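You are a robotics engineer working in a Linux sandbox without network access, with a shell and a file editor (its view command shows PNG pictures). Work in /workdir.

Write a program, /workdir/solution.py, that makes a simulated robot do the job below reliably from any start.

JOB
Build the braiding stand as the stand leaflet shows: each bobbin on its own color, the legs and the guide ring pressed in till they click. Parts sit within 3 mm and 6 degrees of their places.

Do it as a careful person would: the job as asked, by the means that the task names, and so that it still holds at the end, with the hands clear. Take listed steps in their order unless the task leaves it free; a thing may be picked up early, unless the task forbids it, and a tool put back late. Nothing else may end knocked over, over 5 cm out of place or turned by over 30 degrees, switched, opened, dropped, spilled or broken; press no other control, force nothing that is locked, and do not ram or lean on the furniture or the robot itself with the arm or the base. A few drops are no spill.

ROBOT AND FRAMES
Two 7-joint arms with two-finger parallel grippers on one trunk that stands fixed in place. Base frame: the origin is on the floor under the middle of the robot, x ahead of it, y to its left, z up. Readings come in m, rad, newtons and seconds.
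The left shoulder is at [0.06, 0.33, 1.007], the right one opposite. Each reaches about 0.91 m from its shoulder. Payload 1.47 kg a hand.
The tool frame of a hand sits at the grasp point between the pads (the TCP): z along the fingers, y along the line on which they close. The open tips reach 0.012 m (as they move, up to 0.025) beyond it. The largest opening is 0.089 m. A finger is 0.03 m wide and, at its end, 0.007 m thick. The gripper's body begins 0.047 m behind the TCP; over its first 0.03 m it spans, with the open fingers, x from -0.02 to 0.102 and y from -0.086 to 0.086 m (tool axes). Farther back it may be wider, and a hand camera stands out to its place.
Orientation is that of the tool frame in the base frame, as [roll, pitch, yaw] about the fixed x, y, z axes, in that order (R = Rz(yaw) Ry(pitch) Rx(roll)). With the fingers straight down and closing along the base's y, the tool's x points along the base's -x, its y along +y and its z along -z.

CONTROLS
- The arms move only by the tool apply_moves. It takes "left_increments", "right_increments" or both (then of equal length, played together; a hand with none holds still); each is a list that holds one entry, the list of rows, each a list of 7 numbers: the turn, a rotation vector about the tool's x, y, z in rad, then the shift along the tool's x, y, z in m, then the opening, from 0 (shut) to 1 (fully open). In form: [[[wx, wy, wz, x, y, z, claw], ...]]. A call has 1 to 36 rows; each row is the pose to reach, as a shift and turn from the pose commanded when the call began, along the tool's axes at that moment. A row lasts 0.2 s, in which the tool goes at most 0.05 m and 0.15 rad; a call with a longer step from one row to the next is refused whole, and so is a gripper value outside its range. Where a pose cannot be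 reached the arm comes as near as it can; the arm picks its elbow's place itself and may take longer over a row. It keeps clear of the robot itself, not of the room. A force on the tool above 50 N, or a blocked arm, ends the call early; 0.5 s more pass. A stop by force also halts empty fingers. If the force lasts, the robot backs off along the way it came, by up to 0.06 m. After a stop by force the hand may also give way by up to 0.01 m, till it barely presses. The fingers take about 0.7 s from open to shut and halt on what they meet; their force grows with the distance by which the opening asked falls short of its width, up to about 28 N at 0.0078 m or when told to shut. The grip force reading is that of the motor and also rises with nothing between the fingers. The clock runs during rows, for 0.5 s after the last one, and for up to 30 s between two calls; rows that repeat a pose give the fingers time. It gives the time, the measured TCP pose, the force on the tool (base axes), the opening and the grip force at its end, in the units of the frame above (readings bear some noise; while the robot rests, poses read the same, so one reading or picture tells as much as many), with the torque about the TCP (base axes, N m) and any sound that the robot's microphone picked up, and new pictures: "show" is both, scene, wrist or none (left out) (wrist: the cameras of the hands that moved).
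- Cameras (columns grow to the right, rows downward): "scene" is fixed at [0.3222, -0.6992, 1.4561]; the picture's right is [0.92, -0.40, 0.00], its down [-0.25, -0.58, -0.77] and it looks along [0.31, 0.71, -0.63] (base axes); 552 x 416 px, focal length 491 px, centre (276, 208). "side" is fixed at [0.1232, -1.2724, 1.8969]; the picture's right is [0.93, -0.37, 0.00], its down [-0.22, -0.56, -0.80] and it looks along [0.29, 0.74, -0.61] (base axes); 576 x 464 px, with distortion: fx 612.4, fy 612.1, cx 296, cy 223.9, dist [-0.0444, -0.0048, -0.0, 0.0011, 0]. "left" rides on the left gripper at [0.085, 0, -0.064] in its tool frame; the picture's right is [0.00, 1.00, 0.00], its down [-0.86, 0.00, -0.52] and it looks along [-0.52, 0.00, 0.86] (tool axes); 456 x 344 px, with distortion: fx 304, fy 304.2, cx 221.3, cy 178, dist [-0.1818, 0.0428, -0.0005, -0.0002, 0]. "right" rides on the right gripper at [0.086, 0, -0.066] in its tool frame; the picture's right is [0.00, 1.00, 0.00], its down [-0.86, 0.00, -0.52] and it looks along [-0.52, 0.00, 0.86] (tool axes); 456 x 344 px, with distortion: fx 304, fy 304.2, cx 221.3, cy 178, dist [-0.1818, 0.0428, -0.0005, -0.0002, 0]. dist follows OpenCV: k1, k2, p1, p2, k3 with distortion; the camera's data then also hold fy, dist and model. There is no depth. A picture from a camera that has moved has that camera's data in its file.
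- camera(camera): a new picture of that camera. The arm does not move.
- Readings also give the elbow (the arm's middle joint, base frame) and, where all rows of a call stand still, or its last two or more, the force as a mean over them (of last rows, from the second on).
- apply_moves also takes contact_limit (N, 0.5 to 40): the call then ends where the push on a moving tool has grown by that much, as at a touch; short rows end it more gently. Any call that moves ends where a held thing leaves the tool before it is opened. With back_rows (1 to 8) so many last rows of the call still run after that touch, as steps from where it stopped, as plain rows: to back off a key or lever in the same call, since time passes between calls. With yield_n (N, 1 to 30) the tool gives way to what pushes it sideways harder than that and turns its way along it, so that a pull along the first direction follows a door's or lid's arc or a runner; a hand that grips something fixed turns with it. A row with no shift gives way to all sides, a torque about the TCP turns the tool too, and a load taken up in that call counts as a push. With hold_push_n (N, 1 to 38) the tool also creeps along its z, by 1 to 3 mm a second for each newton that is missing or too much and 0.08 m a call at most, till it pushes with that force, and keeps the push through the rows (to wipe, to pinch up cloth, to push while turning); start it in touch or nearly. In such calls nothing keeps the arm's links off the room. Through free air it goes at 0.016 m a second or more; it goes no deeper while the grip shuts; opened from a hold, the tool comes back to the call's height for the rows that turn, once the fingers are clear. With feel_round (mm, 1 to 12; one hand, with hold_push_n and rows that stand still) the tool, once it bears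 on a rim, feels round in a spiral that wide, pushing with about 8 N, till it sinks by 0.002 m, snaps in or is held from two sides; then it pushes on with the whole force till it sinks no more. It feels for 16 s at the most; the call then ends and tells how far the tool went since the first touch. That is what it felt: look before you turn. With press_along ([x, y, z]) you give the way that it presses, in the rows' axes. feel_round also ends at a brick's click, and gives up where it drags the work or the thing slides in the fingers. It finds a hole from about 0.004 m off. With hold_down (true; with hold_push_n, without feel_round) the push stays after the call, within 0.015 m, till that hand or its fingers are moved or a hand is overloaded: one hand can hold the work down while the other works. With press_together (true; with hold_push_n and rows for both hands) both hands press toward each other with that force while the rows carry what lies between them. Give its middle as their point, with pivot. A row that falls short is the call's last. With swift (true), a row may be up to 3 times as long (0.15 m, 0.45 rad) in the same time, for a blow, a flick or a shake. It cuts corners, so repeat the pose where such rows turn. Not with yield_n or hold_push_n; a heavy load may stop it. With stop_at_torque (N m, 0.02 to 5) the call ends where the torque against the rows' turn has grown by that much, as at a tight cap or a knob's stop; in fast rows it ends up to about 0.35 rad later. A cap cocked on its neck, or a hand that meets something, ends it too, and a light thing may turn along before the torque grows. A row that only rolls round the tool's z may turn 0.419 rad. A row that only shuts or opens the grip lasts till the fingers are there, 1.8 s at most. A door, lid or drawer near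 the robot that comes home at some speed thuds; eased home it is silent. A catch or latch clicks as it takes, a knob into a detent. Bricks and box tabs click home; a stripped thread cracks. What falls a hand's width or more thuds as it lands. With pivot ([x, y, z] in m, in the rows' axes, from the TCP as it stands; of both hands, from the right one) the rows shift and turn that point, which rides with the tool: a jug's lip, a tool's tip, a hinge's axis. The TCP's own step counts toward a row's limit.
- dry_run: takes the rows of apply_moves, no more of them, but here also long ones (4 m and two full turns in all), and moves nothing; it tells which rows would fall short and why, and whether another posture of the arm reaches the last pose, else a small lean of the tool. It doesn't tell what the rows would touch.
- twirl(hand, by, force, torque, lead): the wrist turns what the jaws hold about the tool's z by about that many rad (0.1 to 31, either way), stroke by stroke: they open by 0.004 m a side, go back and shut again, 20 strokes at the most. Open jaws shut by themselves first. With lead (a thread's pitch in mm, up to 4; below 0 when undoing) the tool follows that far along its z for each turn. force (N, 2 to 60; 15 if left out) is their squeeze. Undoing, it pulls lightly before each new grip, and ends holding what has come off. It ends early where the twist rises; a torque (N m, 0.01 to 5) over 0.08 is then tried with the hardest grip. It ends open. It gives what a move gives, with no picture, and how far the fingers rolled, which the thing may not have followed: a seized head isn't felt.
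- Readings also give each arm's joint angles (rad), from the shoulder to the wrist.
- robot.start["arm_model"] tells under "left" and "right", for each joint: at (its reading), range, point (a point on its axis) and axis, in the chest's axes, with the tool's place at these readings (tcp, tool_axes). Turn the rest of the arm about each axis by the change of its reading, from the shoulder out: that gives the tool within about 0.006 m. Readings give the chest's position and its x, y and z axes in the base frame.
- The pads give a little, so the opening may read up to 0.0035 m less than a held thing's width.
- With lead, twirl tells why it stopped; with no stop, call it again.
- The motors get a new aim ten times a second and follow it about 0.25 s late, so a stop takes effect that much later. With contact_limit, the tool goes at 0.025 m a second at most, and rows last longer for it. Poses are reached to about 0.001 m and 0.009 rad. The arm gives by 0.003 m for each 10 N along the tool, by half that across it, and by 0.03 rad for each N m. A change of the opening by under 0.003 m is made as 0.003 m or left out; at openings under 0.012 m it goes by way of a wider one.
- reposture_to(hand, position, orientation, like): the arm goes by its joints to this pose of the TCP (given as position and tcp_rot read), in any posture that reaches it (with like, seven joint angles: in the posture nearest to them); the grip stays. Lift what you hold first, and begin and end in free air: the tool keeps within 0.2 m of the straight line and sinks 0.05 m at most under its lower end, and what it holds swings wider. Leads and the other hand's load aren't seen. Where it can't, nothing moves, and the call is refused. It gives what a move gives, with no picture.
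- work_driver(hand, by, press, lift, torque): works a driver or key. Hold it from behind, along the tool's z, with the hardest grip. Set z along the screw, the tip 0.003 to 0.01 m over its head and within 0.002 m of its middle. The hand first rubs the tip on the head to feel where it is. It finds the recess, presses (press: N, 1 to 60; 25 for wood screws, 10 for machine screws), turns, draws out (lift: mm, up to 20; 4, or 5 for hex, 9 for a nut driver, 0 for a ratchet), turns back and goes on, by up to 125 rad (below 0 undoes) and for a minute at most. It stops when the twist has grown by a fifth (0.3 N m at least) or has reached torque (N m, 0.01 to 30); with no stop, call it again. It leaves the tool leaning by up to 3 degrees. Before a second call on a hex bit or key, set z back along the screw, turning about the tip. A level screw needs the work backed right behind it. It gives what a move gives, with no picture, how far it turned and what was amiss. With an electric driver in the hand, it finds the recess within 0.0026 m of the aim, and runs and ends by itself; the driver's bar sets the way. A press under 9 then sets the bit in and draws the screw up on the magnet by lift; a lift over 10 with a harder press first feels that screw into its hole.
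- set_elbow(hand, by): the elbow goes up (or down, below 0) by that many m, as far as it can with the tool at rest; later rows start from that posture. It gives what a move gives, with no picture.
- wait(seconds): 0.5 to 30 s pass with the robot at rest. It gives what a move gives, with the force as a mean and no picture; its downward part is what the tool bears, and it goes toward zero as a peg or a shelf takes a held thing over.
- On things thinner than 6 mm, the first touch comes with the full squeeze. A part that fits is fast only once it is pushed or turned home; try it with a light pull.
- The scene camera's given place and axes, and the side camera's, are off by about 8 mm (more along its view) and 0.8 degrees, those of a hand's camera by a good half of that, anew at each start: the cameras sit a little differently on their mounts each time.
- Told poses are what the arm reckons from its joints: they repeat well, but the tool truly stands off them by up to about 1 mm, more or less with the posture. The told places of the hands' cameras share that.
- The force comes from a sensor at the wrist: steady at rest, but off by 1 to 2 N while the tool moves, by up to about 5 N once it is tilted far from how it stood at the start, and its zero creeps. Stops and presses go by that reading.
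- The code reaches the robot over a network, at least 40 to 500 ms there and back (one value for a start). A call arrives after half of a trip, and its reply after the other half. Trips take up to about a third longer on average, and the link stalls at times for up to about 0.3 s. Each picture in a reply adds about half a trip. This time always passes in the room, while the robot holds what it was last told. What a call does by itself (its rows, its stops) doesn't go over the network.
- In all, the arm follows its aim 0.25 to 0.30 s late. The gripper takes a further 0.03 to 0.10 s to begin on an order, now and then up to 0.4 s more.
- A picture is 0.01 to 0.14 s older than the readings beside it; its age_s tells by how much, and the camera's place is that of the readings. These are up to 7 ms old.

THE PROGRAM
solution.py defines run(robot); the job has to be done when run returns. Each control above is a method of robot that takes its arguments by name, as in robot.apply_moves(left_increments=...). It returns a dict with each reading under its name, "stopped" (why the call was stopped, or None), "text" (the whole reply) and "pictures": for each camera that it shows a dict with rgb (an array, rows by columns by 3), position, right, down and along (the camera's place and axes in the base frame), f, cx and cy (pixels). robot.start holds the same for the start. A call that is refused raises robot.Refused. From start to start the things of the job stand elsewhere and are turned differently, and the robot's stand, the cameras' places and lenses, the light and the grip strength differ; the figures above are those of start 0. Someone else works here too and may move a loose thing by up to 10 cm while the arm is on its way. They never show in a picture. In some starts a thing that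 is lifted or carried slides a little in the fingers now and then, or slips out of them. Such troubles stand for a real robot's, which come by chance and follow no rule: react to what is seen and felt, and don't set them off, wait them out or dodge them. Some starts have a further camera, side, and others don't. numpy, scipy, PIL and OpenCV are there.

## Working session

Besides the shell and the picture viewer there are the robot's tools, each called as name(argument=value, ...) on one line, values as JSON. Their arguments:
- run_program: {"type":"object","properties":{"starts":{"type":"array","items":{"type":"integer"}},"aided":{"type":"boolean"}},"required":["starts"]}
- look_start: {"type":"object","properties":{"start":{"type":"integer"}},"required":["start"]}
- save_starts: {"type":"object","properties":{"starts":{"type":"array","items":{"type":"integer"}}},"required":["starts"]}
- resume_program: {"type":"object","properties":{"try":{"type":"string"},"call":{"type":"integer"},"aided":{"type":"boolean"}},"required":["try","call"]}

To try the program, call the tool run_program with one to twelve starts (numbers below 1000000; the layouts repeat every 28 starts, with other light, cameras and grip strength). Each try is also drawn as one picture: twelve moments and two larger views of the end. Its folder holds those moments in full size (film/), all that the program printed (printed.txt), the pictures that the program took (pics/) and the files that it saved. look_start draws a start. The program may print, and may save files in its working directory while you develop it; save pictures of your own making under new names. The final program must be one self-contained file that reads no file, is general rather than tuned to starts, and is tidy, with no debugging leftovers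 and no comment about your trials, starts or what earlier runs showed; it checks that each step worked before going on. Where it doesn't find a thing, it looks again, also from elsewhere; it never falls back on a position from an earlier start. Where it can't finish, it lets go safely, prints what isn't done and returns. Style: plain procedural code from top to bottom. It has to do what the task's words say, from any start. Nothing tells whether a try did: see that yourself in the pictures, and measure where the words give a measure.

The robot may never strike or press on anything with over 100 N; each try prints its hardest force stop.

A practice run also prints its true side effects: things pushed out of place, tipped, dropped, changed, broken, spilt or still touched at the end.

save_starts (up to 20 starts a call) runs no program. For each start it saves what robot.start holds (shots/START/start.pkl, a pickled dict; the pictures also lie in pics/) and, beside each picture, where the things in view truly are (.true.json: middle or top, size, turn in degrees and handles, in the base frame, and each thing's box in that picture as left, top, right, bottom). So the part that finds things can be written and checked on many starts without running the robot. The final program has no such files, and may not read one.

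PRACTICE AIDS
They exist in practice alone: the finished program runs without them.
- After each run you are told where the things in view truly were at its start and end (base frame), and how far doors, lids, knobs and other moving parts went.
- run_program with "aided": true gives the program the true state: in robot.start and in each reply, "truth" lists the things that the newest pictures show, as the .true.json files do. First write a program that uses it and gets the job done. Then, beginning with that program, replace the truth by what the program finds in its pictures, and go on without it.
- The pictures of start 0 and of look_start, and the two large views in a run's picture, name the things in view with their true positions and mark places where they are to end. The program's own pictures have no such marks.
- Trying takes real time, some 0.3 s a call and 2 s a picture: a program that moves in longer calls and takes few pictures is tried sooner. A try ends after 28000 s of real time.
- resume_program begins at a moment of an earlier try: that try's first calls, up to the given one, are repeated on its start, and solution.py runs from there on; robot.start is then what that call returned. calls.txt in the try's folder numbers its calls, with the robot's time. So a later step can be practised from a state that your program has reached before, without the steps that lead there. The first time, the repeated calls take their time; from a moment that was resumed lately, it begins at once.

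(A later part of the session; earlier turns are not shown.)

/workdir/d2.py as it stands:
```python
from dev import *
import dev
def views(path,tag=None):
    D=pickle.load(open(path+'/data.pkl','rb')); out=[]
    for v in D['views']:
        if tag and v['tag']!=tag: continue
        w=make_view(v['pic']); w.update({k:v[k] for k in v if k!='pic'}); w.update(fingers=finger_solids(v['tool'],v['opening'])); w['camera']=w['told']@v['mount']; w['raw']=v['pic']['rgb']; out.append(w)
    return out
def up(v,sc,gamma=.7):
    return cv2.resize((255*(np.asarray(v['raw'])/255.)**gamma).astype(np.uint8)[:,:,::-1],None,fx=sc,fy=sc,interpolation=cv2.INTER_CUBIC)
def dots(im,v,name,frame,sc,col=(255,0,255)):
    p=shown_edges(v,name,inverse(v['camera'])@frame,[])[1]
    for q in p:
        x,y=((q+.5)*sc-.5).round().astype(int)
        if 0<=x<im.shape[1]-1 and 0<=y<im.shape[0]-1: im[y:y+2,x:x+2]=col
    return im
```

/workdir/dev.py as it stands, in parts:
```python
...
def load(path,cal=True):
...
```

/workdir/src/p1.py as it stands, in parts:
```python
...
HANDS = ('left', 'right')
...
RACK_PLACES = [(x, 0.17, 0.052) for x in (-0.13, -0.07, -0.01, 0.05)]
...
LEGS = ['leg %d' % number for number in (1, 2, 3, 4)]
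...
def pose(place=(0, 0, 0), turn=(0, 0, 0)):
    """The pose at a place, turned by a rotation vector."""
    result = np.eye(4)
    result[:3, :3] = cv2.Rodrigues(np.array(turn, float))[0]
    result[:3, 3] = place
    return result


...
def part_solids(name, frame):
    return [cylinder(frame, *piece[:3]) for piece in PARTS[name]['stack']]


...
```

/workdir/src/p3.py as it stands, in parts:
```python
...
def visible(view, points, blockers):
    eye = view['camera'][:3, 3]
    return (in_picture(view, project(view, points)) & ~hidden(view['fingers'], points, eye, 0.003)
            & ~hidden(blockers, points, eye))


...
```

View /workdir/runs/017_start10/film.png

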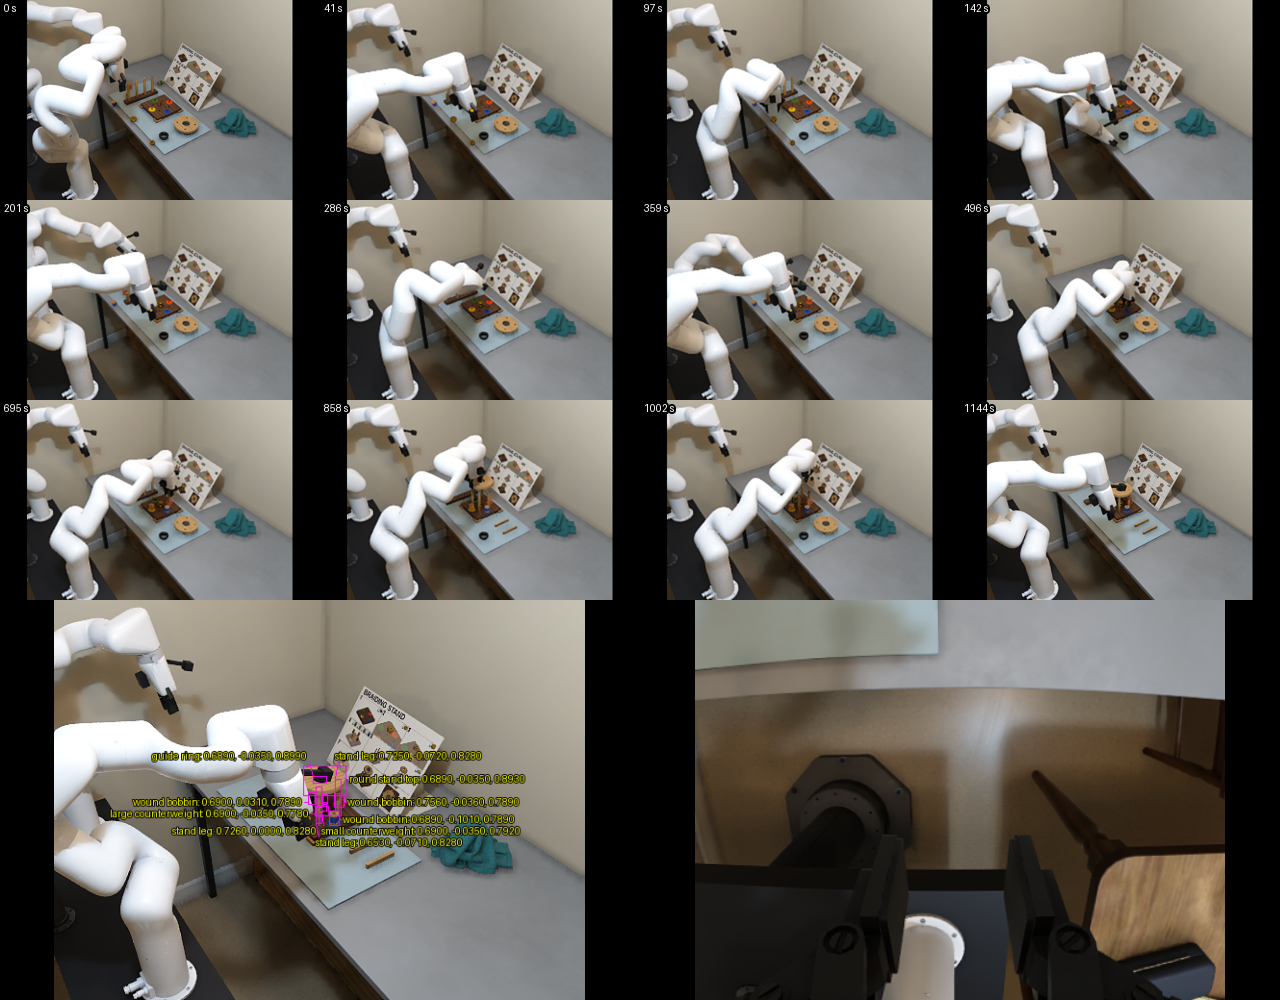

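```bash
cd /workdir; python - <<'E'
import pickle,numpy as np
np.set_printoptions(precision=2,suppress=True,linewidth=200)
L=pickle.load(open('runs/017_start10/data.pkl','rb'))
for s in L['sends']:
    r=s['r']
    if 178<r['time']<262 and s['hand']=='left': print(r['time'],s['who'],np.array(r['left_position']),np.array(r['left_joint angles']),np.array(r['left_elbow']))
E
grep -v "take_stock" runs/017_start10/log.txt | awk '/CHOOSE blue/{p=1} /SETBACK the pic/{p=0} p' | cut -c1-175 | head -60; sed -n 1,60p kin.py
```

```text
180.3 move [0.63 0.3  0.96] [-2.61 -0.31  2.46  1.77  0.61  1.08 -1.52] [0.19 0.29 1.27]
182.5 move [0.63 0.3  0.84] [-2.58 -0.52  2.45  1.89  0.87  0.89 -1.76] [0.23 0.26 1.24]
184.5 set_fingers [0.63 0.3  0.84] [-2.58 -0.52  2.45  1.89  0.87  0.89 -1.76] [0.23 0.26 1.24]
186.6 move [0.63 0.3  1.06] [-2.48 -0.3   2.26  1.57  0.58  1.33 -1.45] [0.18 0.29 1.28]
189.7 move [0.6  0.27 1.06] [-2.21  0.15  2.38  2.03 -0.23  0.81  0.27] [0.09 0.36 1.3 ]
193.3 move [0.66 0.31 1.06] [-2.48 -0.57  2.26  1.2   0.29  1.51  1.27] [0.23 0.25 1.23]
194.4 move [0.66 0.31 1.  ] [-2.43 -0.57  2.27  1.4   0.29  1.32  1.27] [0.23 0.24 1.23]
196.2 move [0.66 0.31 1.03] [-2.44 -0.57  2.25  1.31  0.29  1.41  1.26] [0.23 0.24 1.24]
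200.6 move [0.68 0.23 1.03] [-2.16 -0.13  2.31  2.07 -0.09  0.3   0.26] [0.13 0.29 1.29]
202.6 move [0.58 0.04 1.03] [-1.97 -0.16  2.5   1.83 -0.17  0.82  0.64] [0.12 0.26 1.29]
205.0 move [0.66 0.   1.03] [-2.31 -0.86  2.5   0.75  0.26  1.5   0.98] [0.25 0.17 1.17]
206.3 move [ 0.68 -0.01  0.95] [-2.3  -0.92  2.55  0.86  0.25  1.32  1.01] [0.26 0.16 1.15]
209.7 move [0.66 0.01 0.95] [-2.32 -0.39  2.85  1.92  0.63  0.12 -0.54] [0.18 0.22 1.26]
212.7 move [ 0.67 -0.04  0.95] [-2.42 -0.92  2.6   0.84  0.65  1.36 -1.14] [0.27 0.18 1.15]
214.5 move [ 0.63 -0.02  1.09] [-2.41 -0.75  2.52  0.74  0.64  1.62 -1.07] [0.25 0.2  1.19]
217.7 move [0.38 0.31 1.09] [-2.35  0.83  2.69  2.33 -0.42  1.4   0.47] [-0.05  0.48  1.24]
220.9 move [0.38 0.3  1.09] [-2.32  0.8   2.64  2.3  -0.35  1.39  0.44] [-0.04  0.48  1.24]
221.8 set_fingers [0.38 0.3  1.09] [-2.32  0.8   2.64  2.3  -0.35  1.39  0.44] [-0.04  0.48  1.24]
225.2 move [0.6  0.27 1.09] [-2.4   0.13  2.56  1.96 -0.16  0.89  0.21] [0.08 0.35 1.3 ]
226.1 move [0.6  0.28 1.06] [-2.39  0.13  2.54  2.03 -0.19  0.8   0.24] [0.09 0.35 1.3 ]
229.7 move [0.66 0.31 1.06] [-2.58 -0.52  2.45  1.2   0.17  1.49  1.33] [0.23 0.26 1.24]
230.7 move [0.66 0.31 0.99] [-2.55 -0.51  2.46  1.4   0.17  1.31  1.34] [0.23 0.26 1.24]
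232.6 move [0.66 0.31 1.03] [-2.55 -0.52  2.43  1.31  0.18  1.4   1.33] [0.23 0.26 1.24]
236.9 move [0.68 0.23 1.03] [-2.4  -0.11  2.55  2.06 -0.16  0.31  0.31] [0.14 0.3  1.29]
239.0 move [0.58 0.05 1.03] [-2.03 -0.16  2.56  1.83 -0.17  0.83  0.64] [0.13 0.26 1.29]
241.1 move [0.66 0.   1.03] [-2.34 -0.84  2.59  0.75  0.19  1.49  1.01] [0.25 0.17 1.17]
243.1 move [ 0.68 -0.01  0.95] [-2.33 -0.9   2.63  0.87  0.18  1.31  1.04] [0.26 0.16 1.15]
247.3 move [0.66 0.   0.95] [-2.31 -0.39  2.84  1.92  0.63  0.12 -0.53] [0.18 0.22 1.26]
251.3 move [ 0.68 -0.04  0.95] [-2.42 -0.92  2.6   0.85  0.66  1.35 -1.15] [0.27 0.18 1.15]
253.8 move [ 0.63 -0.02  1.09] [-2.41 -0.76  2.52  0.72  0.65  1.63 -1.07] [0.25 0.2  1.19]
257.2 move [0.38 0.31 1.09] [-2.35  0.82  2.69  2.33 -0.41  1.4   0.47] [-0.05  0.48  1.24]
 462.3 CHOOSE blue bobbin right seat 1.8s
 470.5   plan right 0.55 pick tilt 20 turn -0.6 place tilt 0 turn -0.1 grasp [-0.   0.  21.7] 0.9s
 478.2   judge look_again blue bobbin 0.65 [-1.3  0.  -1.4]
 478.2   search 0.65 (array([-9.1, -3.6, -0.6]), 15.5)
 478.2   look True [0.4613 0.158  0.761 ] 15.5 truth wound bobbin err [-7.7 -5.  -0. ] tilt 19 1.0s
 478.2   plan right 0.42 pick tilt 7 turn -0.2 place tilt 10 turn -0.2 grasp [ 0.   0.  20.2] 0.7s
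 486.7     feel_to r [0.4618 0.1599 0.7813] lag [ 0.4 -0.5  0.3] F [ 0.2 -0.2 -0.2] op 0.0436   
 487.8     set_fingers r [0.4615 0.1601 0.7814] lag [ 0.  -0.2  0.3] F [ 0.1 -0.2  0.1] op 0.0296   
 494.3   align fit base [-0.  -0.5 -0.4  0.   0.  -1.2] [0.92]
 494.3   in hand 0.26 [-0.9  0.6 -0.  -0.1  7.5] alt 0.31 [ -1.8   1.   -0.2  -0.7 -41.8]  truth wound bobbin err [-8.9 -1.8 -1.3] tilt 34
 499.5     feel_to r [ 0.6891 -0.1021  0.825 ] lag [ 1.5  0.2 20.4] F [2.7 0.2 0.1] op 0.0296  touch 
 500.5     bear_down r [ 0.6894 -0.102   0.8248] lag [-0.4 -0.   3.1] F [2.7 0.1 3.2] op 0.0296   
 501.5     bear_down r [ 0.6907 -0.1016  0.8226] lag [0.4 0.4 3.2] F [3.5 0.7 3.9] op 0.0296   
 502.6     bear_down r [ 0.6911 -0.1018  0.8217] lag [0.9 0.2 4.4] F [3.9 0.7 5.1] op 0.0296   
 503.6     bear_down r [ 0.6916 -0.1015  0.8216] lag [1.7 0.5 6. ] F [4.8 0.8 5.4] op 0.0296   
 504.9     bear_down r [ 0.6914 -0.1014  0.8213] lag [1.9 0.7 7.2] F [5.6 1.3 6.2] op 0.0296   
 505.7     bear_down r [ 0.6901 -0.1023  0.8228] lag [ 1.  -0.2  1.5] F [6.  1.2 0.7] op 0.0296   
 508.1     feel_to r [ 0.6869 -0.1022  0.8276] lag [-0.1 -0.4 23. ] F [3.3 0.5 0.2] op 0.0296  touch 
 510.5     feel_to r [ 0.6879 -0.1037  0.8262] lag [ 0.2 -0.4 21.6] F [2.9 0.3 0.1] op 0.0296  touch 
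 513.0     feel_to r [ 0.6886 -0.101   0.8249] lag [ 0.2  0.3 20.3] F [3.1 0.7 0.3] op 0.0296  touch 
 514.0     bear_down r [ 0.689  -0.1004  0.8241] lag [-0.4  0.3  2.5] F [ 2.9 -0.2  3. ] op 0.0296   
 515.1     bear_down r [ 0.69   -0.1003  0.8225] lag [0.1 0.9 3.2] F [2.8 0.1 3.5] op 0.0296   
 516.1     bear_down r [ 0.6906 -0.1003  0.8217] lag [0.9 1.3 4.6] F [3.7 0.9 5. ] op 0.0296   
 517.1     bear_down r [ 0.6911 -0.1005  0.8207] lag [1.8 1.2 5.3] F [5.7 1.2 5.3] op 0.0296   
 518.1     bear_down r [ 0.6914 -0.1003  0.8204] lag [2.2 1.3 6.6] F [5.3 1.1 6.8] op 0.0296   
 519.0     bear_down r [ 0.6901 -0.1008  0.8221] lag [1.5 0.2 1.7] F [7.  1.3 0.9] op 0.0296   
 521.4     feel_to r [ 0.686  -0.1023  0.8279] lag [-0.1  0.2 23.3] F [2.9 0.3 0.1] op 0.0296  touch 
 524.0     feel_to r [ 0.6897 -0.1031  0.8234] lag [ 0.7  0.1 18.8] F [1.7 0.1 1.5] op 0.0296  touch 
 525.1     bear_down r [ 0.6897 -0.103   0.823 ] lag [-0.4  0.   2.5] F [3.1 0.3 3.5] op 0.0296   
 526.1     bear_down r [ 0.6912 -0.1023  0.8208] lag [0.2 0.6 2.5] F [3.2 0.3 3. ] op 0.0296   
 527.1     bear_down r [ 0.6915 -0.1025  0.8203] lag [0.7 0.8 4.3] F [3.6 0.8 4.5] op 0.0296   
 528.2     bear_down r [ 0.6917 -0.102   0.8197] lag [1.2 1.5 5.6] F [5.8 1.  5.4] op 0.0296   
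 529.3     bear_down r [ 0.6928 -0.1025  0.8187] lag [2.  1.4 6.2] F [4.9 1.5 6. ] op 0.0296   
 530.1     bear_down r [ 0.6917 -0.1029  0.8201] lag [2.  0.2 1.4] F [7.5 1.6 1.2] op 0.0296   
 532.8     feel_to r [ 0.6879 -0.1005  0.8251] lag [ 0.8  0.  20.5] F [ 3.1  0.6 -0.1] op 0.0296  touch 
 535.1     feel_to r [ 0.6869 -0.1037  0.8277] lag [ 0.2  0.3 23.1] F [3.2 0.2 0.2] op 0.0296  touch 
 536.0     move r [ 0.6866 -0.1014  0.8309] lag [-3.   0.2 -1.2] F [ 0.4 -0.1 -0.4] op 0.0296   [-0.096, 0.803, 0.618, 1.466, -0.599, 0.888, 0.513]
 539.1     feel_to r [ 0.6923 -0.1018  0.8191] lag [ 2.7 -0.2 14.5] F [3.6 0.7 0.2] op 0.0296  touch 
 540.2     bear_down r [ 0.6927 -0.1012  0.818 ] lag [-0.6  0.3  2.2] F [2.7 0.1 3.5] op 0.0296   
 541.2     bear_down r [ 0.6935 -0.1015  0.8169] lag [-0.2  0.4  3.3] F [2.9 0.8 3.5] op 0.0296   
 542.2     bear_down r [ 0.6941 -0.1012  0.8157] lag [0.4 0.6 4.3] F [3.6 0.4 4.8] op 0.0296   
 543.3     bear_down r [ 0.6944 -0.1012  0.8153] lag [1.  0.8 5.7] F [5.4 1.5 6.3] op 0.0296   
 544.1     bear_down r [ 0.6933 -0.1018  0.8171] lag [1.  0.  1.8] F [7.3 1.6 1. ] op 0.0296   
 544.1   lowered True [5.8 0.6 8.6]
 546.6   judge in_seat blue bobbin -0.06 [ 0.2  0.8 -0. ]
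 613.3 CHOOSE blue bobbin right seat 0.9s
 629.9   plan right 0.42 pick tilt 10 turn -0.2 place tilt 10 turn -0.2 grasp [-0.   0.  20.2] 0.6s
 636.6   judge look_again blue bobbin 0.64 [ 0.1 -0.4 -1.1]
 636.6   search 0.65 (array([-0.1, -0.4, -1.6]), 0.0)
 636.6   search 0.61 (array([0.2, 0.3, 1.4]), 0.1)
 636.6   look True [ 0.7189 -0.0978  0.7879] 0.1 truth wound bobbin err [-0.1 -0.8 -1.1] tilt 0 2.2s
 636.6   plan right 0.41 pick tilt 10 turn -0.2 place tilt 10 turn -0.2 grasp [ 0.  -0.  20.2] 0.6s
 645.1     feel_to r [ 0.7145 -0.0981  0.8083] lag [-1.   0.4  0.5] F [ 0.5 -0.1 -0.1] op 0.0436   
 646.6     set_fingers r [ 0.7144 -0.0982  0.8083] lag [-0.9  0.2  0.4] F [ 0.5 -0.2 -0. ] op 0.0291   
 652.4   align fit base [-0.2 -0.4  0.3  0.   0.  -0.4] [0.95]
 652.4   in hand 0.64 [-0.1  1.2  0.4  0.4 -9.6] alt 0.64 [ -0.    1.2   0.3   0.4 -14.3]  truth wound bobbin err [ 0.4 -1.2 -1.5] tilt 0
 658.8     feel_to r [ 0.6842 -0.1018  0.808 ] lag [0.1 0.4 2.9] F [ 0.3 -0.2  0.4] op 0.0291  touch 
 658.8   lowered True [ 0.1  0.4 -1.1]
 660.9   judge in_seat blue bobbin 0.65 [ 0.6  0.5 -0.2]
 660.9   plan left 0.83 pick tilt 20 turn 0.7 place tilt 20 turn 0.0 grasp [-13.   -0.   56.2] 1.0s
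import numpy as np
from scipy.spatial.transform import Rotation as Rot
def skew(a): return np.array([[0,-a[2],a[1]],[a[2],0,-a[0]],[-a[1],a[0],0]])
def rodr(a,t):
    K=skew(a); return np.eye(3)+np.sin(t)*K+(1-np.cos(t))*K@K
def arm(start,h):
    m=start['arm_model'][h]; C=np.array(start['chest axes']).T; c=np.array(start['chest position'])
    ax=np.array(m['axis'])@C.T; ax/=np.linalg.norm(ax,axis=1)[:,None]
    return dict(at=np.array(m['at']),lo=np.array(m['range'])[:,0],hi=np.array(m['range'])[:,1],pt=np.array(m['point'])@C.T+c,ax=ax,tcp=C@np.array(m['tcp'])+c,R=C@np.array(m['tool_axes']).T)
def fk(A,q):
    R=np.eye(3); t=np.zeros(3); P=[];X=[]
    for i in range(7):
        P.append(R@A['pt'][i]+t); X.append(R@A['ax'][i])
        Q=rodr(A['ax'][i],q[i]-A['at'][i]); t=t+R@(A['pt'][i]-Q@A['pt'][i]); R=R@Q
    return R@A['tcp']+t,R@A['R'],np.array(P),np.array(X)
def ik(A,p,R,q,ref=None,n=100):
    q=np.array(q,float)
    for k in range(n):
        pp,RR,P,X=fk(A,q)
        e=np.r_[p-pp,0.3*Rot.from_matrix(R@RR.T).as_rotvec()]
        J=np.vstack([np.cross(X,pp-P).T,0.3*X.T])
        Ji=J.T@np.linalg.inv(J@J.T+1e-4*np.eye(6))
        dq=Ji@e
        if ref is not None and k<n-10: dq+=0.2*(np.eye(7)-Ji@J)@(ref-q)
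        dq*=min(1,0.3/max(1e-9,np.abs(dq).max()))
        q=np.clip(q+dq,A['lo']+.05,A['hi']-.05)
    return q,np.linalg.norm(e)
```

```bash
cd /workdir; grep -n "reposture\|set_elbow" runs/017_start*/calls.txt | cut -c1-200 | head -40; python - <<'E'
import pickle,numpy as np,glob
np.set_printoptions(precision=2,suppress=True,linewidth=200)
for p in sorted(glob.glob('runs/017*/data.pkl')):
    L=pickle.load(open(p,'rb'))
    s=L['sends'][0]['r']; 
    E=np.array([s['r']['left_elbow'] for s in L['sends']]); By=[t for t in L['truth'] if 'top' in t['name']][0]['centre'][1]+.225
    print(p,s['time'],np.array(s['left_joint angles']),np.array(s['right_joint angles']),'elbow to wall %.3f'%(By+.62-E[:,1].max()))
S=pickle.load(open('shots/10/start.pkl','rb')) if glob.glob('shots/10/start.pkl') else None
if S: print(S['left_joint angles'],S['left_position'],S['arm_model']['left']['range'])
E
ls shots | tr '\n' ' '
```

```text
runs/017_start1/calls.txt:1:1 3.9 s reposture_to
runs/017_start1/calls.txt:2:2 7.4 s reposture_to
runs/017_start1/calls.txt:104:104 187.9 s set_elbow
runs/017_start1/calls.txt:122:122 221.2 s set_elbow
runs/017_start1/calls.txt:192:192 350.5 s set_elbow
runs/017_start1/calls.txt:243:243 439.8 s set_elbow
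runs/017_start1/calls.txt:248:248 448.7 s set_elbow
runs/017_start1/calls.txt:254:254 458.1 s set_elbow
runs/017_start1/calls.txt:279:279 497.2 s reposture_to
runs/017_start1/calls.txt:540:540 869.3 s set_elbow
runs/017_start10/calls.txt:1:1 3.7 s reposture_to
runs/017_start10/calls.txt:2:2 7.3 s reposture_to
runs/017_start10/calls.txt:22:22 32.4 s set_elbow
runs/017_start10/calls.txt:73:73 137.2 s set_elbow
runs/017_start10/calls.txt:128:128 219.1 s reposture_to
runs/017_start10/calls.txt:131:131 223.3 s set_elbow
runs/017_start10/calls.txt:152:152 261.2 s reposture_to
runs/017_start10/calls.txt:174:174 311.9 s reposture_to
runs/017_start10/calls.txt:361:361 584.9 s reposture_to
runs/017_start10/calls.txt:363:363 586.8 s set_elbow
runs/017_start10/calls.txt:682:682 1035.8 s set_elbow
runs/017_start10/calls.txt:689:689 1058.1 s set_elbow
runs/017_start15/calls.txt:1:1 3.5 s reposture_to
runs/017_start15/calls.txt:2:2 7.0 s reposture_to
runs/017_start15/calls.txt:48:48 106.7 s set_elbow
runs/017_start15/calls.txt:53:53 115.5 s set_elbow
runs/017_start15/calls.txt:59:59 125.1 s set_elbow
runs/017_start15/calls.txt:123:123 223.0 s set_elbow
runs/017_start15/calls.txt:140:140 246.3 s set_elbow
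runs/017_start15/calls.txt:294:294 509.1 s set_elbow
runs/017_start15/calls.txt:328:328 587.4 s set_elbow
runs/017_start15/calls.txt:357:357 631.5 s set_elbow
runs/017_start15/calls.txt:360:360 634.4 s set_elbow
runs/017_start15/calls.txt:371:371 650.8 s set_elbow
runs/017_start15/calls.txt:379:379 661.0 s set_elbow
runs/017_start22/calls.txt:1:1 3.6 s reposture_to
runs/017_start22/calls.txt:2:2 7.3 s reposture_to
runs/017_start22/calls.txt:24:24 43.4 s set_elbow
runs/017_start22/calls.txt:52:52 126.1 s set_elbow
runs/017_start22/calls.txt:78:78 172.8 s set_elbow
runs/017_start1/data.pkl 8.3 [ 0.02 -0.71  0.04  2.35  0.02  1.3   0.04] [-0.02 -0.7  -0.11  2.34 -0.05  1.29 -0.1 ] elbow to wall 0.157
runs/017_start10/data.pkl 8.1 [ 0.03 -0.71  0.03  2.35  0.01  1.29  0.05] [-0.02 -0.7  -0.11  2.34 -0.05  1.3  -0.1 ] elbow to wall 0.107
runs/017_start15/data.pkl 7.8 [ 0.01 -0.7   0.04  2.35  0.02  1.3   0.04] [-0.04 -0.69 -0.09  2.34 -0.04  1.3  -0.11] elbow to wall 0.282
runs/017_start22/data.pkl 8.4 [ 0.02 -0.71  0.04  2.35  0.02  1.3   0.05] [-0.05 -0.7  -0.09  2.34 -0.04  1.29 -0.12] elbow to wall 0.273
runs/017_start4/data.pkl 9.1 [ 0.01 -0.7   0.04  2.34  0.02  1.3   0.04] [-0.03 -0.7  -0.1   2.34 -0.04  1.3  -0.11] elbow to wall 0.179
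runs/017_start6/data.pkl 8.3 [ 0.02 -0.71  0.04  2.36  0.01  1.29  0.05] [-0.04 -0.7  -0.1   2.34 -0.04  1.3  -0.11] elbow to wall 0.170
[1.033, -0.358, -0.55, 2.08, -0.187, 1.374, -2.592] [0.4239, 0.1852, 1.0579] [[-3.05433, 3.05433], [-2.02458, 2.05949], [-3.05433, 3.05433], [-0.05236, 3.15905], [-3.05433, 3.05433], [-1.65806, 3.10669], [-3.05433, 3.05433]]
0 1 10 11 115 12 13 14 15 16 17 18 19 2 20 21 22 23 24 25 26 27 3 31 4 5 52 53 54 55 56 57 58 59 6 60 61 62 63 64 65 66 67 68 7 8 87 9 
```

```bash
cd /workdir; python - <<'E'
import pickle,numpy as np,glob
np.set_printoptions(precision=2,suppress=True,linewidth=200)
L=pickle.load(open('runs/017_start10/data.pkl','rb'))
for s in L['sends']:
    r=s['r']
    if (r['time']<36 or 80<r['time']<181 or 256<r['time']<270) and s['hand']=='left' and s['who']=='move': print(r['time'],np.array(r['left_position']),np.array(r['left_joint angles']),np.array(r['left_elbow']))
E
```

```text
8.1 [0.38 0.31 1.09] [ 0.03 -0.71  0.03  2.35  0.01  1.29  0.05] [-0.09  0.33  1.26]
10.8 [0.59 0.27 1.09] [ 0.02 -0.13  0.1   1.98 -0.05  0.88  0.14] [0.07 0.33 1.3 ]
11.7 [0.59 0.27 1.06] [ 0.02 -0.13  0.1   2.05 -0.06  0.79  0.15] [0.07 0.32 1.3 ]
15.3 [0.65 0.31 1.06] [ 0.08  0.41  0.02  1.24 -0.15  1.48  1.51] [0.22 0.32 1.26]
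16.3 [0.65 0.31 1.  ] [ 0.08  0.4   0.02  1.45 -0.16  1.29  1.54] [0.22 0.32 1.26]
17.4 [0.65 0.31 1.03] [ 0.08  0.39  0.02  1.36 -0.15  1.38  1.52] [0.22 0.32 1.26]
21.2 [0.67 0.23 1.03] [ 0.03  0.07  0.13  2.08 -0.37  0.32  0.47] [0.13 0.32 1.3 ]
23.3 [0.58 0.04 1.03] [ 0.28  0.13  0.32  1.83 -0.36  0.86  0.78] [0.14 0.29 1.29]
25.3 [ 0.66 -0.    1.03] [ 0.5   0.81  0.21  0.72 -0.38  1.53  1.21] [0.27 0.2  1.17]
26.7 [ 0.68 -0.02  0.95] [ 0.5   0.87  0.19  0.85 -0.39  1.35  1.25] [0.28 0.2  1.16]
27.7 [ 0.68 -0.02  0.96] [ 0.5   0.87  0.19  0.84 -0.39  1.36  1.25] [0.28 0.2  1.16]
30.9 [0.65 0.   0.96] [ 0.04  0.4   0.44  1.94 -0.62  0.1   0.44] [0.22 0.3  1.26]
35.2 [ 0.67 -0.05  0.95] [ 0.26  0.9   0.48  0.88 -0.19  1.26 -0.84] [0.3  0.24 1.15]
130.8 [ 0.43 -0.26  1.09] [-1.37 -0.86  1.97  1.07  0.29  1.2   0.9 ] [0.06 0.09 1.18]
133.0 [ 0.43 -0.26  0.82] [-1.29 -1.13  2.12  1.48  0.44  0.66  1.  ] [0.03 0.05 1.11]
138.0 [ 0.44 -0.26  0.82] [-1.86 -0.81  2.93  1.44 -0.64  0.74  1.6 ] [0.14 0.1  1.17]
143.7 [ 0.47 -0.26  0.81] [-1.73 -0.94  2.67  1.37 -0.32  0.65  1.4 ] [0.13 0.07 1.14]
144.9 [ 0.47 -0.26  0.88] [-1.7  -0.83  2.63  1.36 -0.28  0.75  1.31] [0.12 0.09 1.17]
147.2 [ 0.69 -0.04  0.88] [-2.35 -0.97  2.62  0.98  0.48  1.11 -0.19] [0.27 0.16 1.14]
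148.1 [ 0.69 -0.04  0.85] [-2.34 -0.99  2.62  1.01  0.5   1.06 -0.21] [0.27 0.15 1.13]
148.9 [ 0.69 -0.04  0.84] [-2.34 -1.01  2.62  1.    0.5   1.07 -0.2 ] [0.27 0.15 1.12]
149.7 [ 0.69 -0.04  0.85] [-2.35 -1.02  2.62  0.98  0.5   1.08 -0.2 ] [0.27 0.15 1.12]
150.9 [ 0.69 -0.04  0.85] [-2.36 -1.03  2.62  0.96  0.5   1.1  -0.2 ] [0.27 0.15 1.12]
151.8 [ 0.69 -0.04  0.84] [-2.35 -1.04  2.62  0.96  0.51  1.09 -0.21] [0.27 0.15 1.12]
154.2 [ 0.69 -0.04  0.84] [-2.35 -1.04  2.61  0.96  0.52  1.09 -0.2 ] [0.27 0.15 1.12]
156.5 [ 0.69 -0.04  0.84] [-2.35 -1.04  2.6   0.97  0.52  1.08 -0.2 ] [0.27 0.15 1.12]
158.9 [ 0.69 -0.04  0.84] [-2.35 -1.04  2.6   0.96  0.53  1.09 -0.22] [0.27 0.15 1.11]
161.3 [ 0.69 -0.04  0.84] [-2.33 -1.03  2.59  0.99  0.53  1.07 -0.21] [0.27 0.15 1.12]
163.7 [ 0.69 -0.04  0.84] [-2.35 -1.05  2.59  0.95  0.54  1.09 -0.21] [0.27 0.15 1.11]
166.1 [ 0.69 -0.04  0.84] [-2.34 -1.04  2.58  0.97  0.54  1.09 -0.23] [0.27 0.15 1.12]
171.9 [ 0.68 -0.03  0.88] [-2.3  -0.96  2.53  1.03  0.55  1.13 -0.24] [0.26 0.15 1.14]
177.1 [ 0.68 -0.03  0.96] [-2.36 -0.95  2.49  0.79  0.55  1.37 -0.19] [0.27 0.17 1.14]
180.3 [0.63 0.3  0.96] [-2.61 -0.31  2.46  1.77  0.61  1.08 -1.52] [0.19 0.29 1.27]
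257.2 [0.38 0.31 1.09] [-2.35  0.82  2.69  2.33 -0.41  1.4   0.47] [-0.05  0.48  1.24]
262.1 [0.38 0.31 1.09] [ 0.02 -0.71  0.04  2.35  0.02  1.3   0.04] [-0.09  0.33  1.26]
```

```bash
cd /workdir; python - <<'E'
import pickle,numpy as np,glob
np.set_printoptions(precision=2,suppress=True,linewidth=200)
for p in sorted(glob.glob('runs/01[67]*/data.pkl')):
    L=pickle.load(open(p,'rb')); S=[s for s in L['sends'] if s['who']=='move' and s['hand']=='left']; last=-99
    for i,s in enumerate(S):
        r=s['r']
        if r['left_elbow'][1]>.415 and r['time']>last+25:
            last=r['time']
            for t in S[i-1:i+1]:
                r=t['r']; print(p[5:16],r['time'],np.array(r['left_position']),np.array(r['left_joint angles']),np.array(r['left_elbow']))
E
```

```text
016_start3/ 245.7 [0.6  0.43 1.09] [-0.24  0.44 -0.21  1.15  0.51  1.8   1.08] [0.22 0.38 1.25]
016_start3/ 248.5 [0.7  0.47 0.83] [-0.3   1.03 -0.15  0.91  0.56  1.48  0.94] [0.32 0.42 1.11]
016_start3/ 315.2 [0.65 0.43 0.94] [-0.35  0.74 -0.1   1.13  0.65  1.67  0.95] [0.28 0.41 1.19]
016_start3/ 317.2 [0.7  0.45 0.8 ] [-0.39  1.22 -0.06  0.68  0.64  1.63  0.94] [0.33 0.44 1.06]
016_start3/ 447.5 [0.43 0.35 1.3 ] [-0.85  0.05  0.48  1.05  0.54  2.22  1.38] [0.12 0.36 1.3 ]
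016_start3/ 452.3 [0.7  0.48 0.82] [-0.55  1.11  0.39  0.83  0.1   1.47  1.11] [0.31 0.46 1.09]
016_start3/ 517.3 [0.79 0.06 0.94] [ 0.37  0.77  0.1   1.29 -1.13  0.65  1.48] [0.28 0.24 1.18]
016_start3/ 521.9 [0.65 0.43 0.94] [-0.75  0.8   0.58  1.18  0.22  1.53  1.16] [0.26 0.47 1.18]
017_start1/ 297.3 [ 0.52 -0.03  1.09] [ 0.96  0.37  0.09  1.49 -1.03  1.56  1.9 ] [0.14 0.2  1.26]
017_start1/ 300.5 [0.38 0.31 1.09] [ 0.8  -0.83 -0.46  2.33 -0.42  1.4   0.48] [-0.05  0.48  1.24]
017_start10 214.5 [ 0.63 -0.02  1.09] [-2.41 -0.75  2.52  0.74  0.64  1.62 -1.07] [0.25 0.2  1.19]
017_start10 217.7 [0.38 0.31 1.09] [-2.35  0.83  2.69  2.33 -0.42  1.4   0.47] [-0.05  0.48  1.24]
017_start10 253.8 [ 0.63 -0.02  1.09] [-2.41 -0.76  2.52  0.72  0.65  1.63 -1.07] [0.25 0.2  1.19]
017_start10 257.2 [0.38 0.31 1.09] [-2.35  0.82  2.69  2.33 -0.41  1.4   0.47] [-0.05  0.48  1.24]
017_start10 466.2 [ 0.57 -0.03  1.09] [ 0.84  0.69 -0.21  0.76 -0.22  1.72 -1.54] [0.22 0.17 1.2 ]
017_start10 470.5 [0.38 0.31 1.09] [ 0.6  -0.77 -0.34  2.34 -0.31  1.35  0.37] [-0.07  0.44  1.25]
017_start6/ 192.9 [0.61 0.06 0.96] [-2.42 -0.85  2.58  0.86  0.38  1.74 -0.14] [0.27 0.19 1.17]
017_start6/ 195.8 [0.4  0.32 0.96] [-2.28  0.58  2.42  2.46 -0.4   1.17  0.21] [0.   0.45 1.27]
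017_start6/ 565.4 [0.56 0.1  1.09] [-2.   -0.38  2.21  1.35  0.3   1.57 -0.2 ] [0.16 0.22 1.27]
017_start6/ 567.8 [0.38 0.31 1.09] [-2.15  0.91  2.59  2.31 -0.54  1.48  0.59] [-0.03  0.51  1.22]
```

```bash
cd /workdir; cat > t12.py <<'E'
from d2 import *
for r in ('017_start15','017_start22','017_start1','017_start4'):
    V=views('runs/'+r)[:15]; last=V[-1]; stand=last['stand']
    for v in V[:14]: v['camera']=v['told']@(last['mount'] if v['hand']==last['hand'] else np.eye(4))
    parts={n:stand@pose(p) for n,p in zip(LEGS,RACK_PLACES)}
    for n in LEGS:
        bl=[s for m in LEGS if m!=n for s in part_solids(m,parts[m])]
        print(r,n,[sum(visible(v,parts[n][:3,3]+[[0,0,z]],bl)[0] for v in V[:14]) for z in (-.04,0,.04,.07)])
S=pickle.load(open('shots/10/start.pkl','rb'))
for h in HANDS: print(np.array(S['arm_model'][h]['axis'][0]),np.array(S['arm_model'][h]['point'][:4]))
E
python t12.py
```

```text
017_start15 leg 1 [np.int64(5), np.int64(2), np.int64(2), np.int64(0)]
017_start15 leg 2 [np.int64(7), np.int64(4), np.int64(3), np.int64(2)]
017_start15 leg 3 [np.int64(8), np.int64(6), np.int64(3), np.int64(3)]
017_start15 leg 4 [np.int64(8), np.int64(5), np.int64(4), np.int64(2)]
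017_start22 leg 1 [np.int64(4), np.int64(3), np.int64(2), np.int64(0)]
017_start22 leg 2 [np.int64(7), np.int64(4), np.int64(4), np.int64(2)]
017_start22 leg 3 [np.int64(8), np.int64(6), np.int64(5), np.int64(2)]
017_start22 leg 4 [np.int64(10), np.int64(7), np.int64(4), np.int64(3)]
017_start1 leg 1 [np.int64(6), np.int64(5), np.int64(2), np.int64(1)]
017_start1 leg 2 [np.int64(10), np.int64(5), np.int64(3), np.int64(2)]
017_start1 leg 3 [np.int64(8), np.int64(6), np.int64(5), np.int64(2)]
017_start1 leg 4 [np.int64(9), np.int64(7), np.int64(6), np.int64(4)]
017_start4 leg 1 [np.int64(6), np.int64(2), np.int64(2), np.int64(0)]
017_start4 leg 2 [np.int64(10), np.int64(4), np.int64(3), np.int64(2)]
017_start4 leg 3 [np.int64(8), np.int64(6), np.int64(3), np.int64(2)]
017_start4 leg 4 [np.int64(8), np.int64(5), np.int64(6), np.int64(4)]
[ 0.  0. -1.] [[0.06  0.33  0.   ]
 [0.06  0.33  0.   ]
 [0.007 0.418 0.274]
 [0.052 0.396 0.29 ]]
[0. 0. 1.] [[ 0.06  -0.33   0.   ]
 [ 0.06  -0.33   0.   ]
 [ 0.005 -0.42   0.273]
 [ 0.044 -0.39   0.291]]
```

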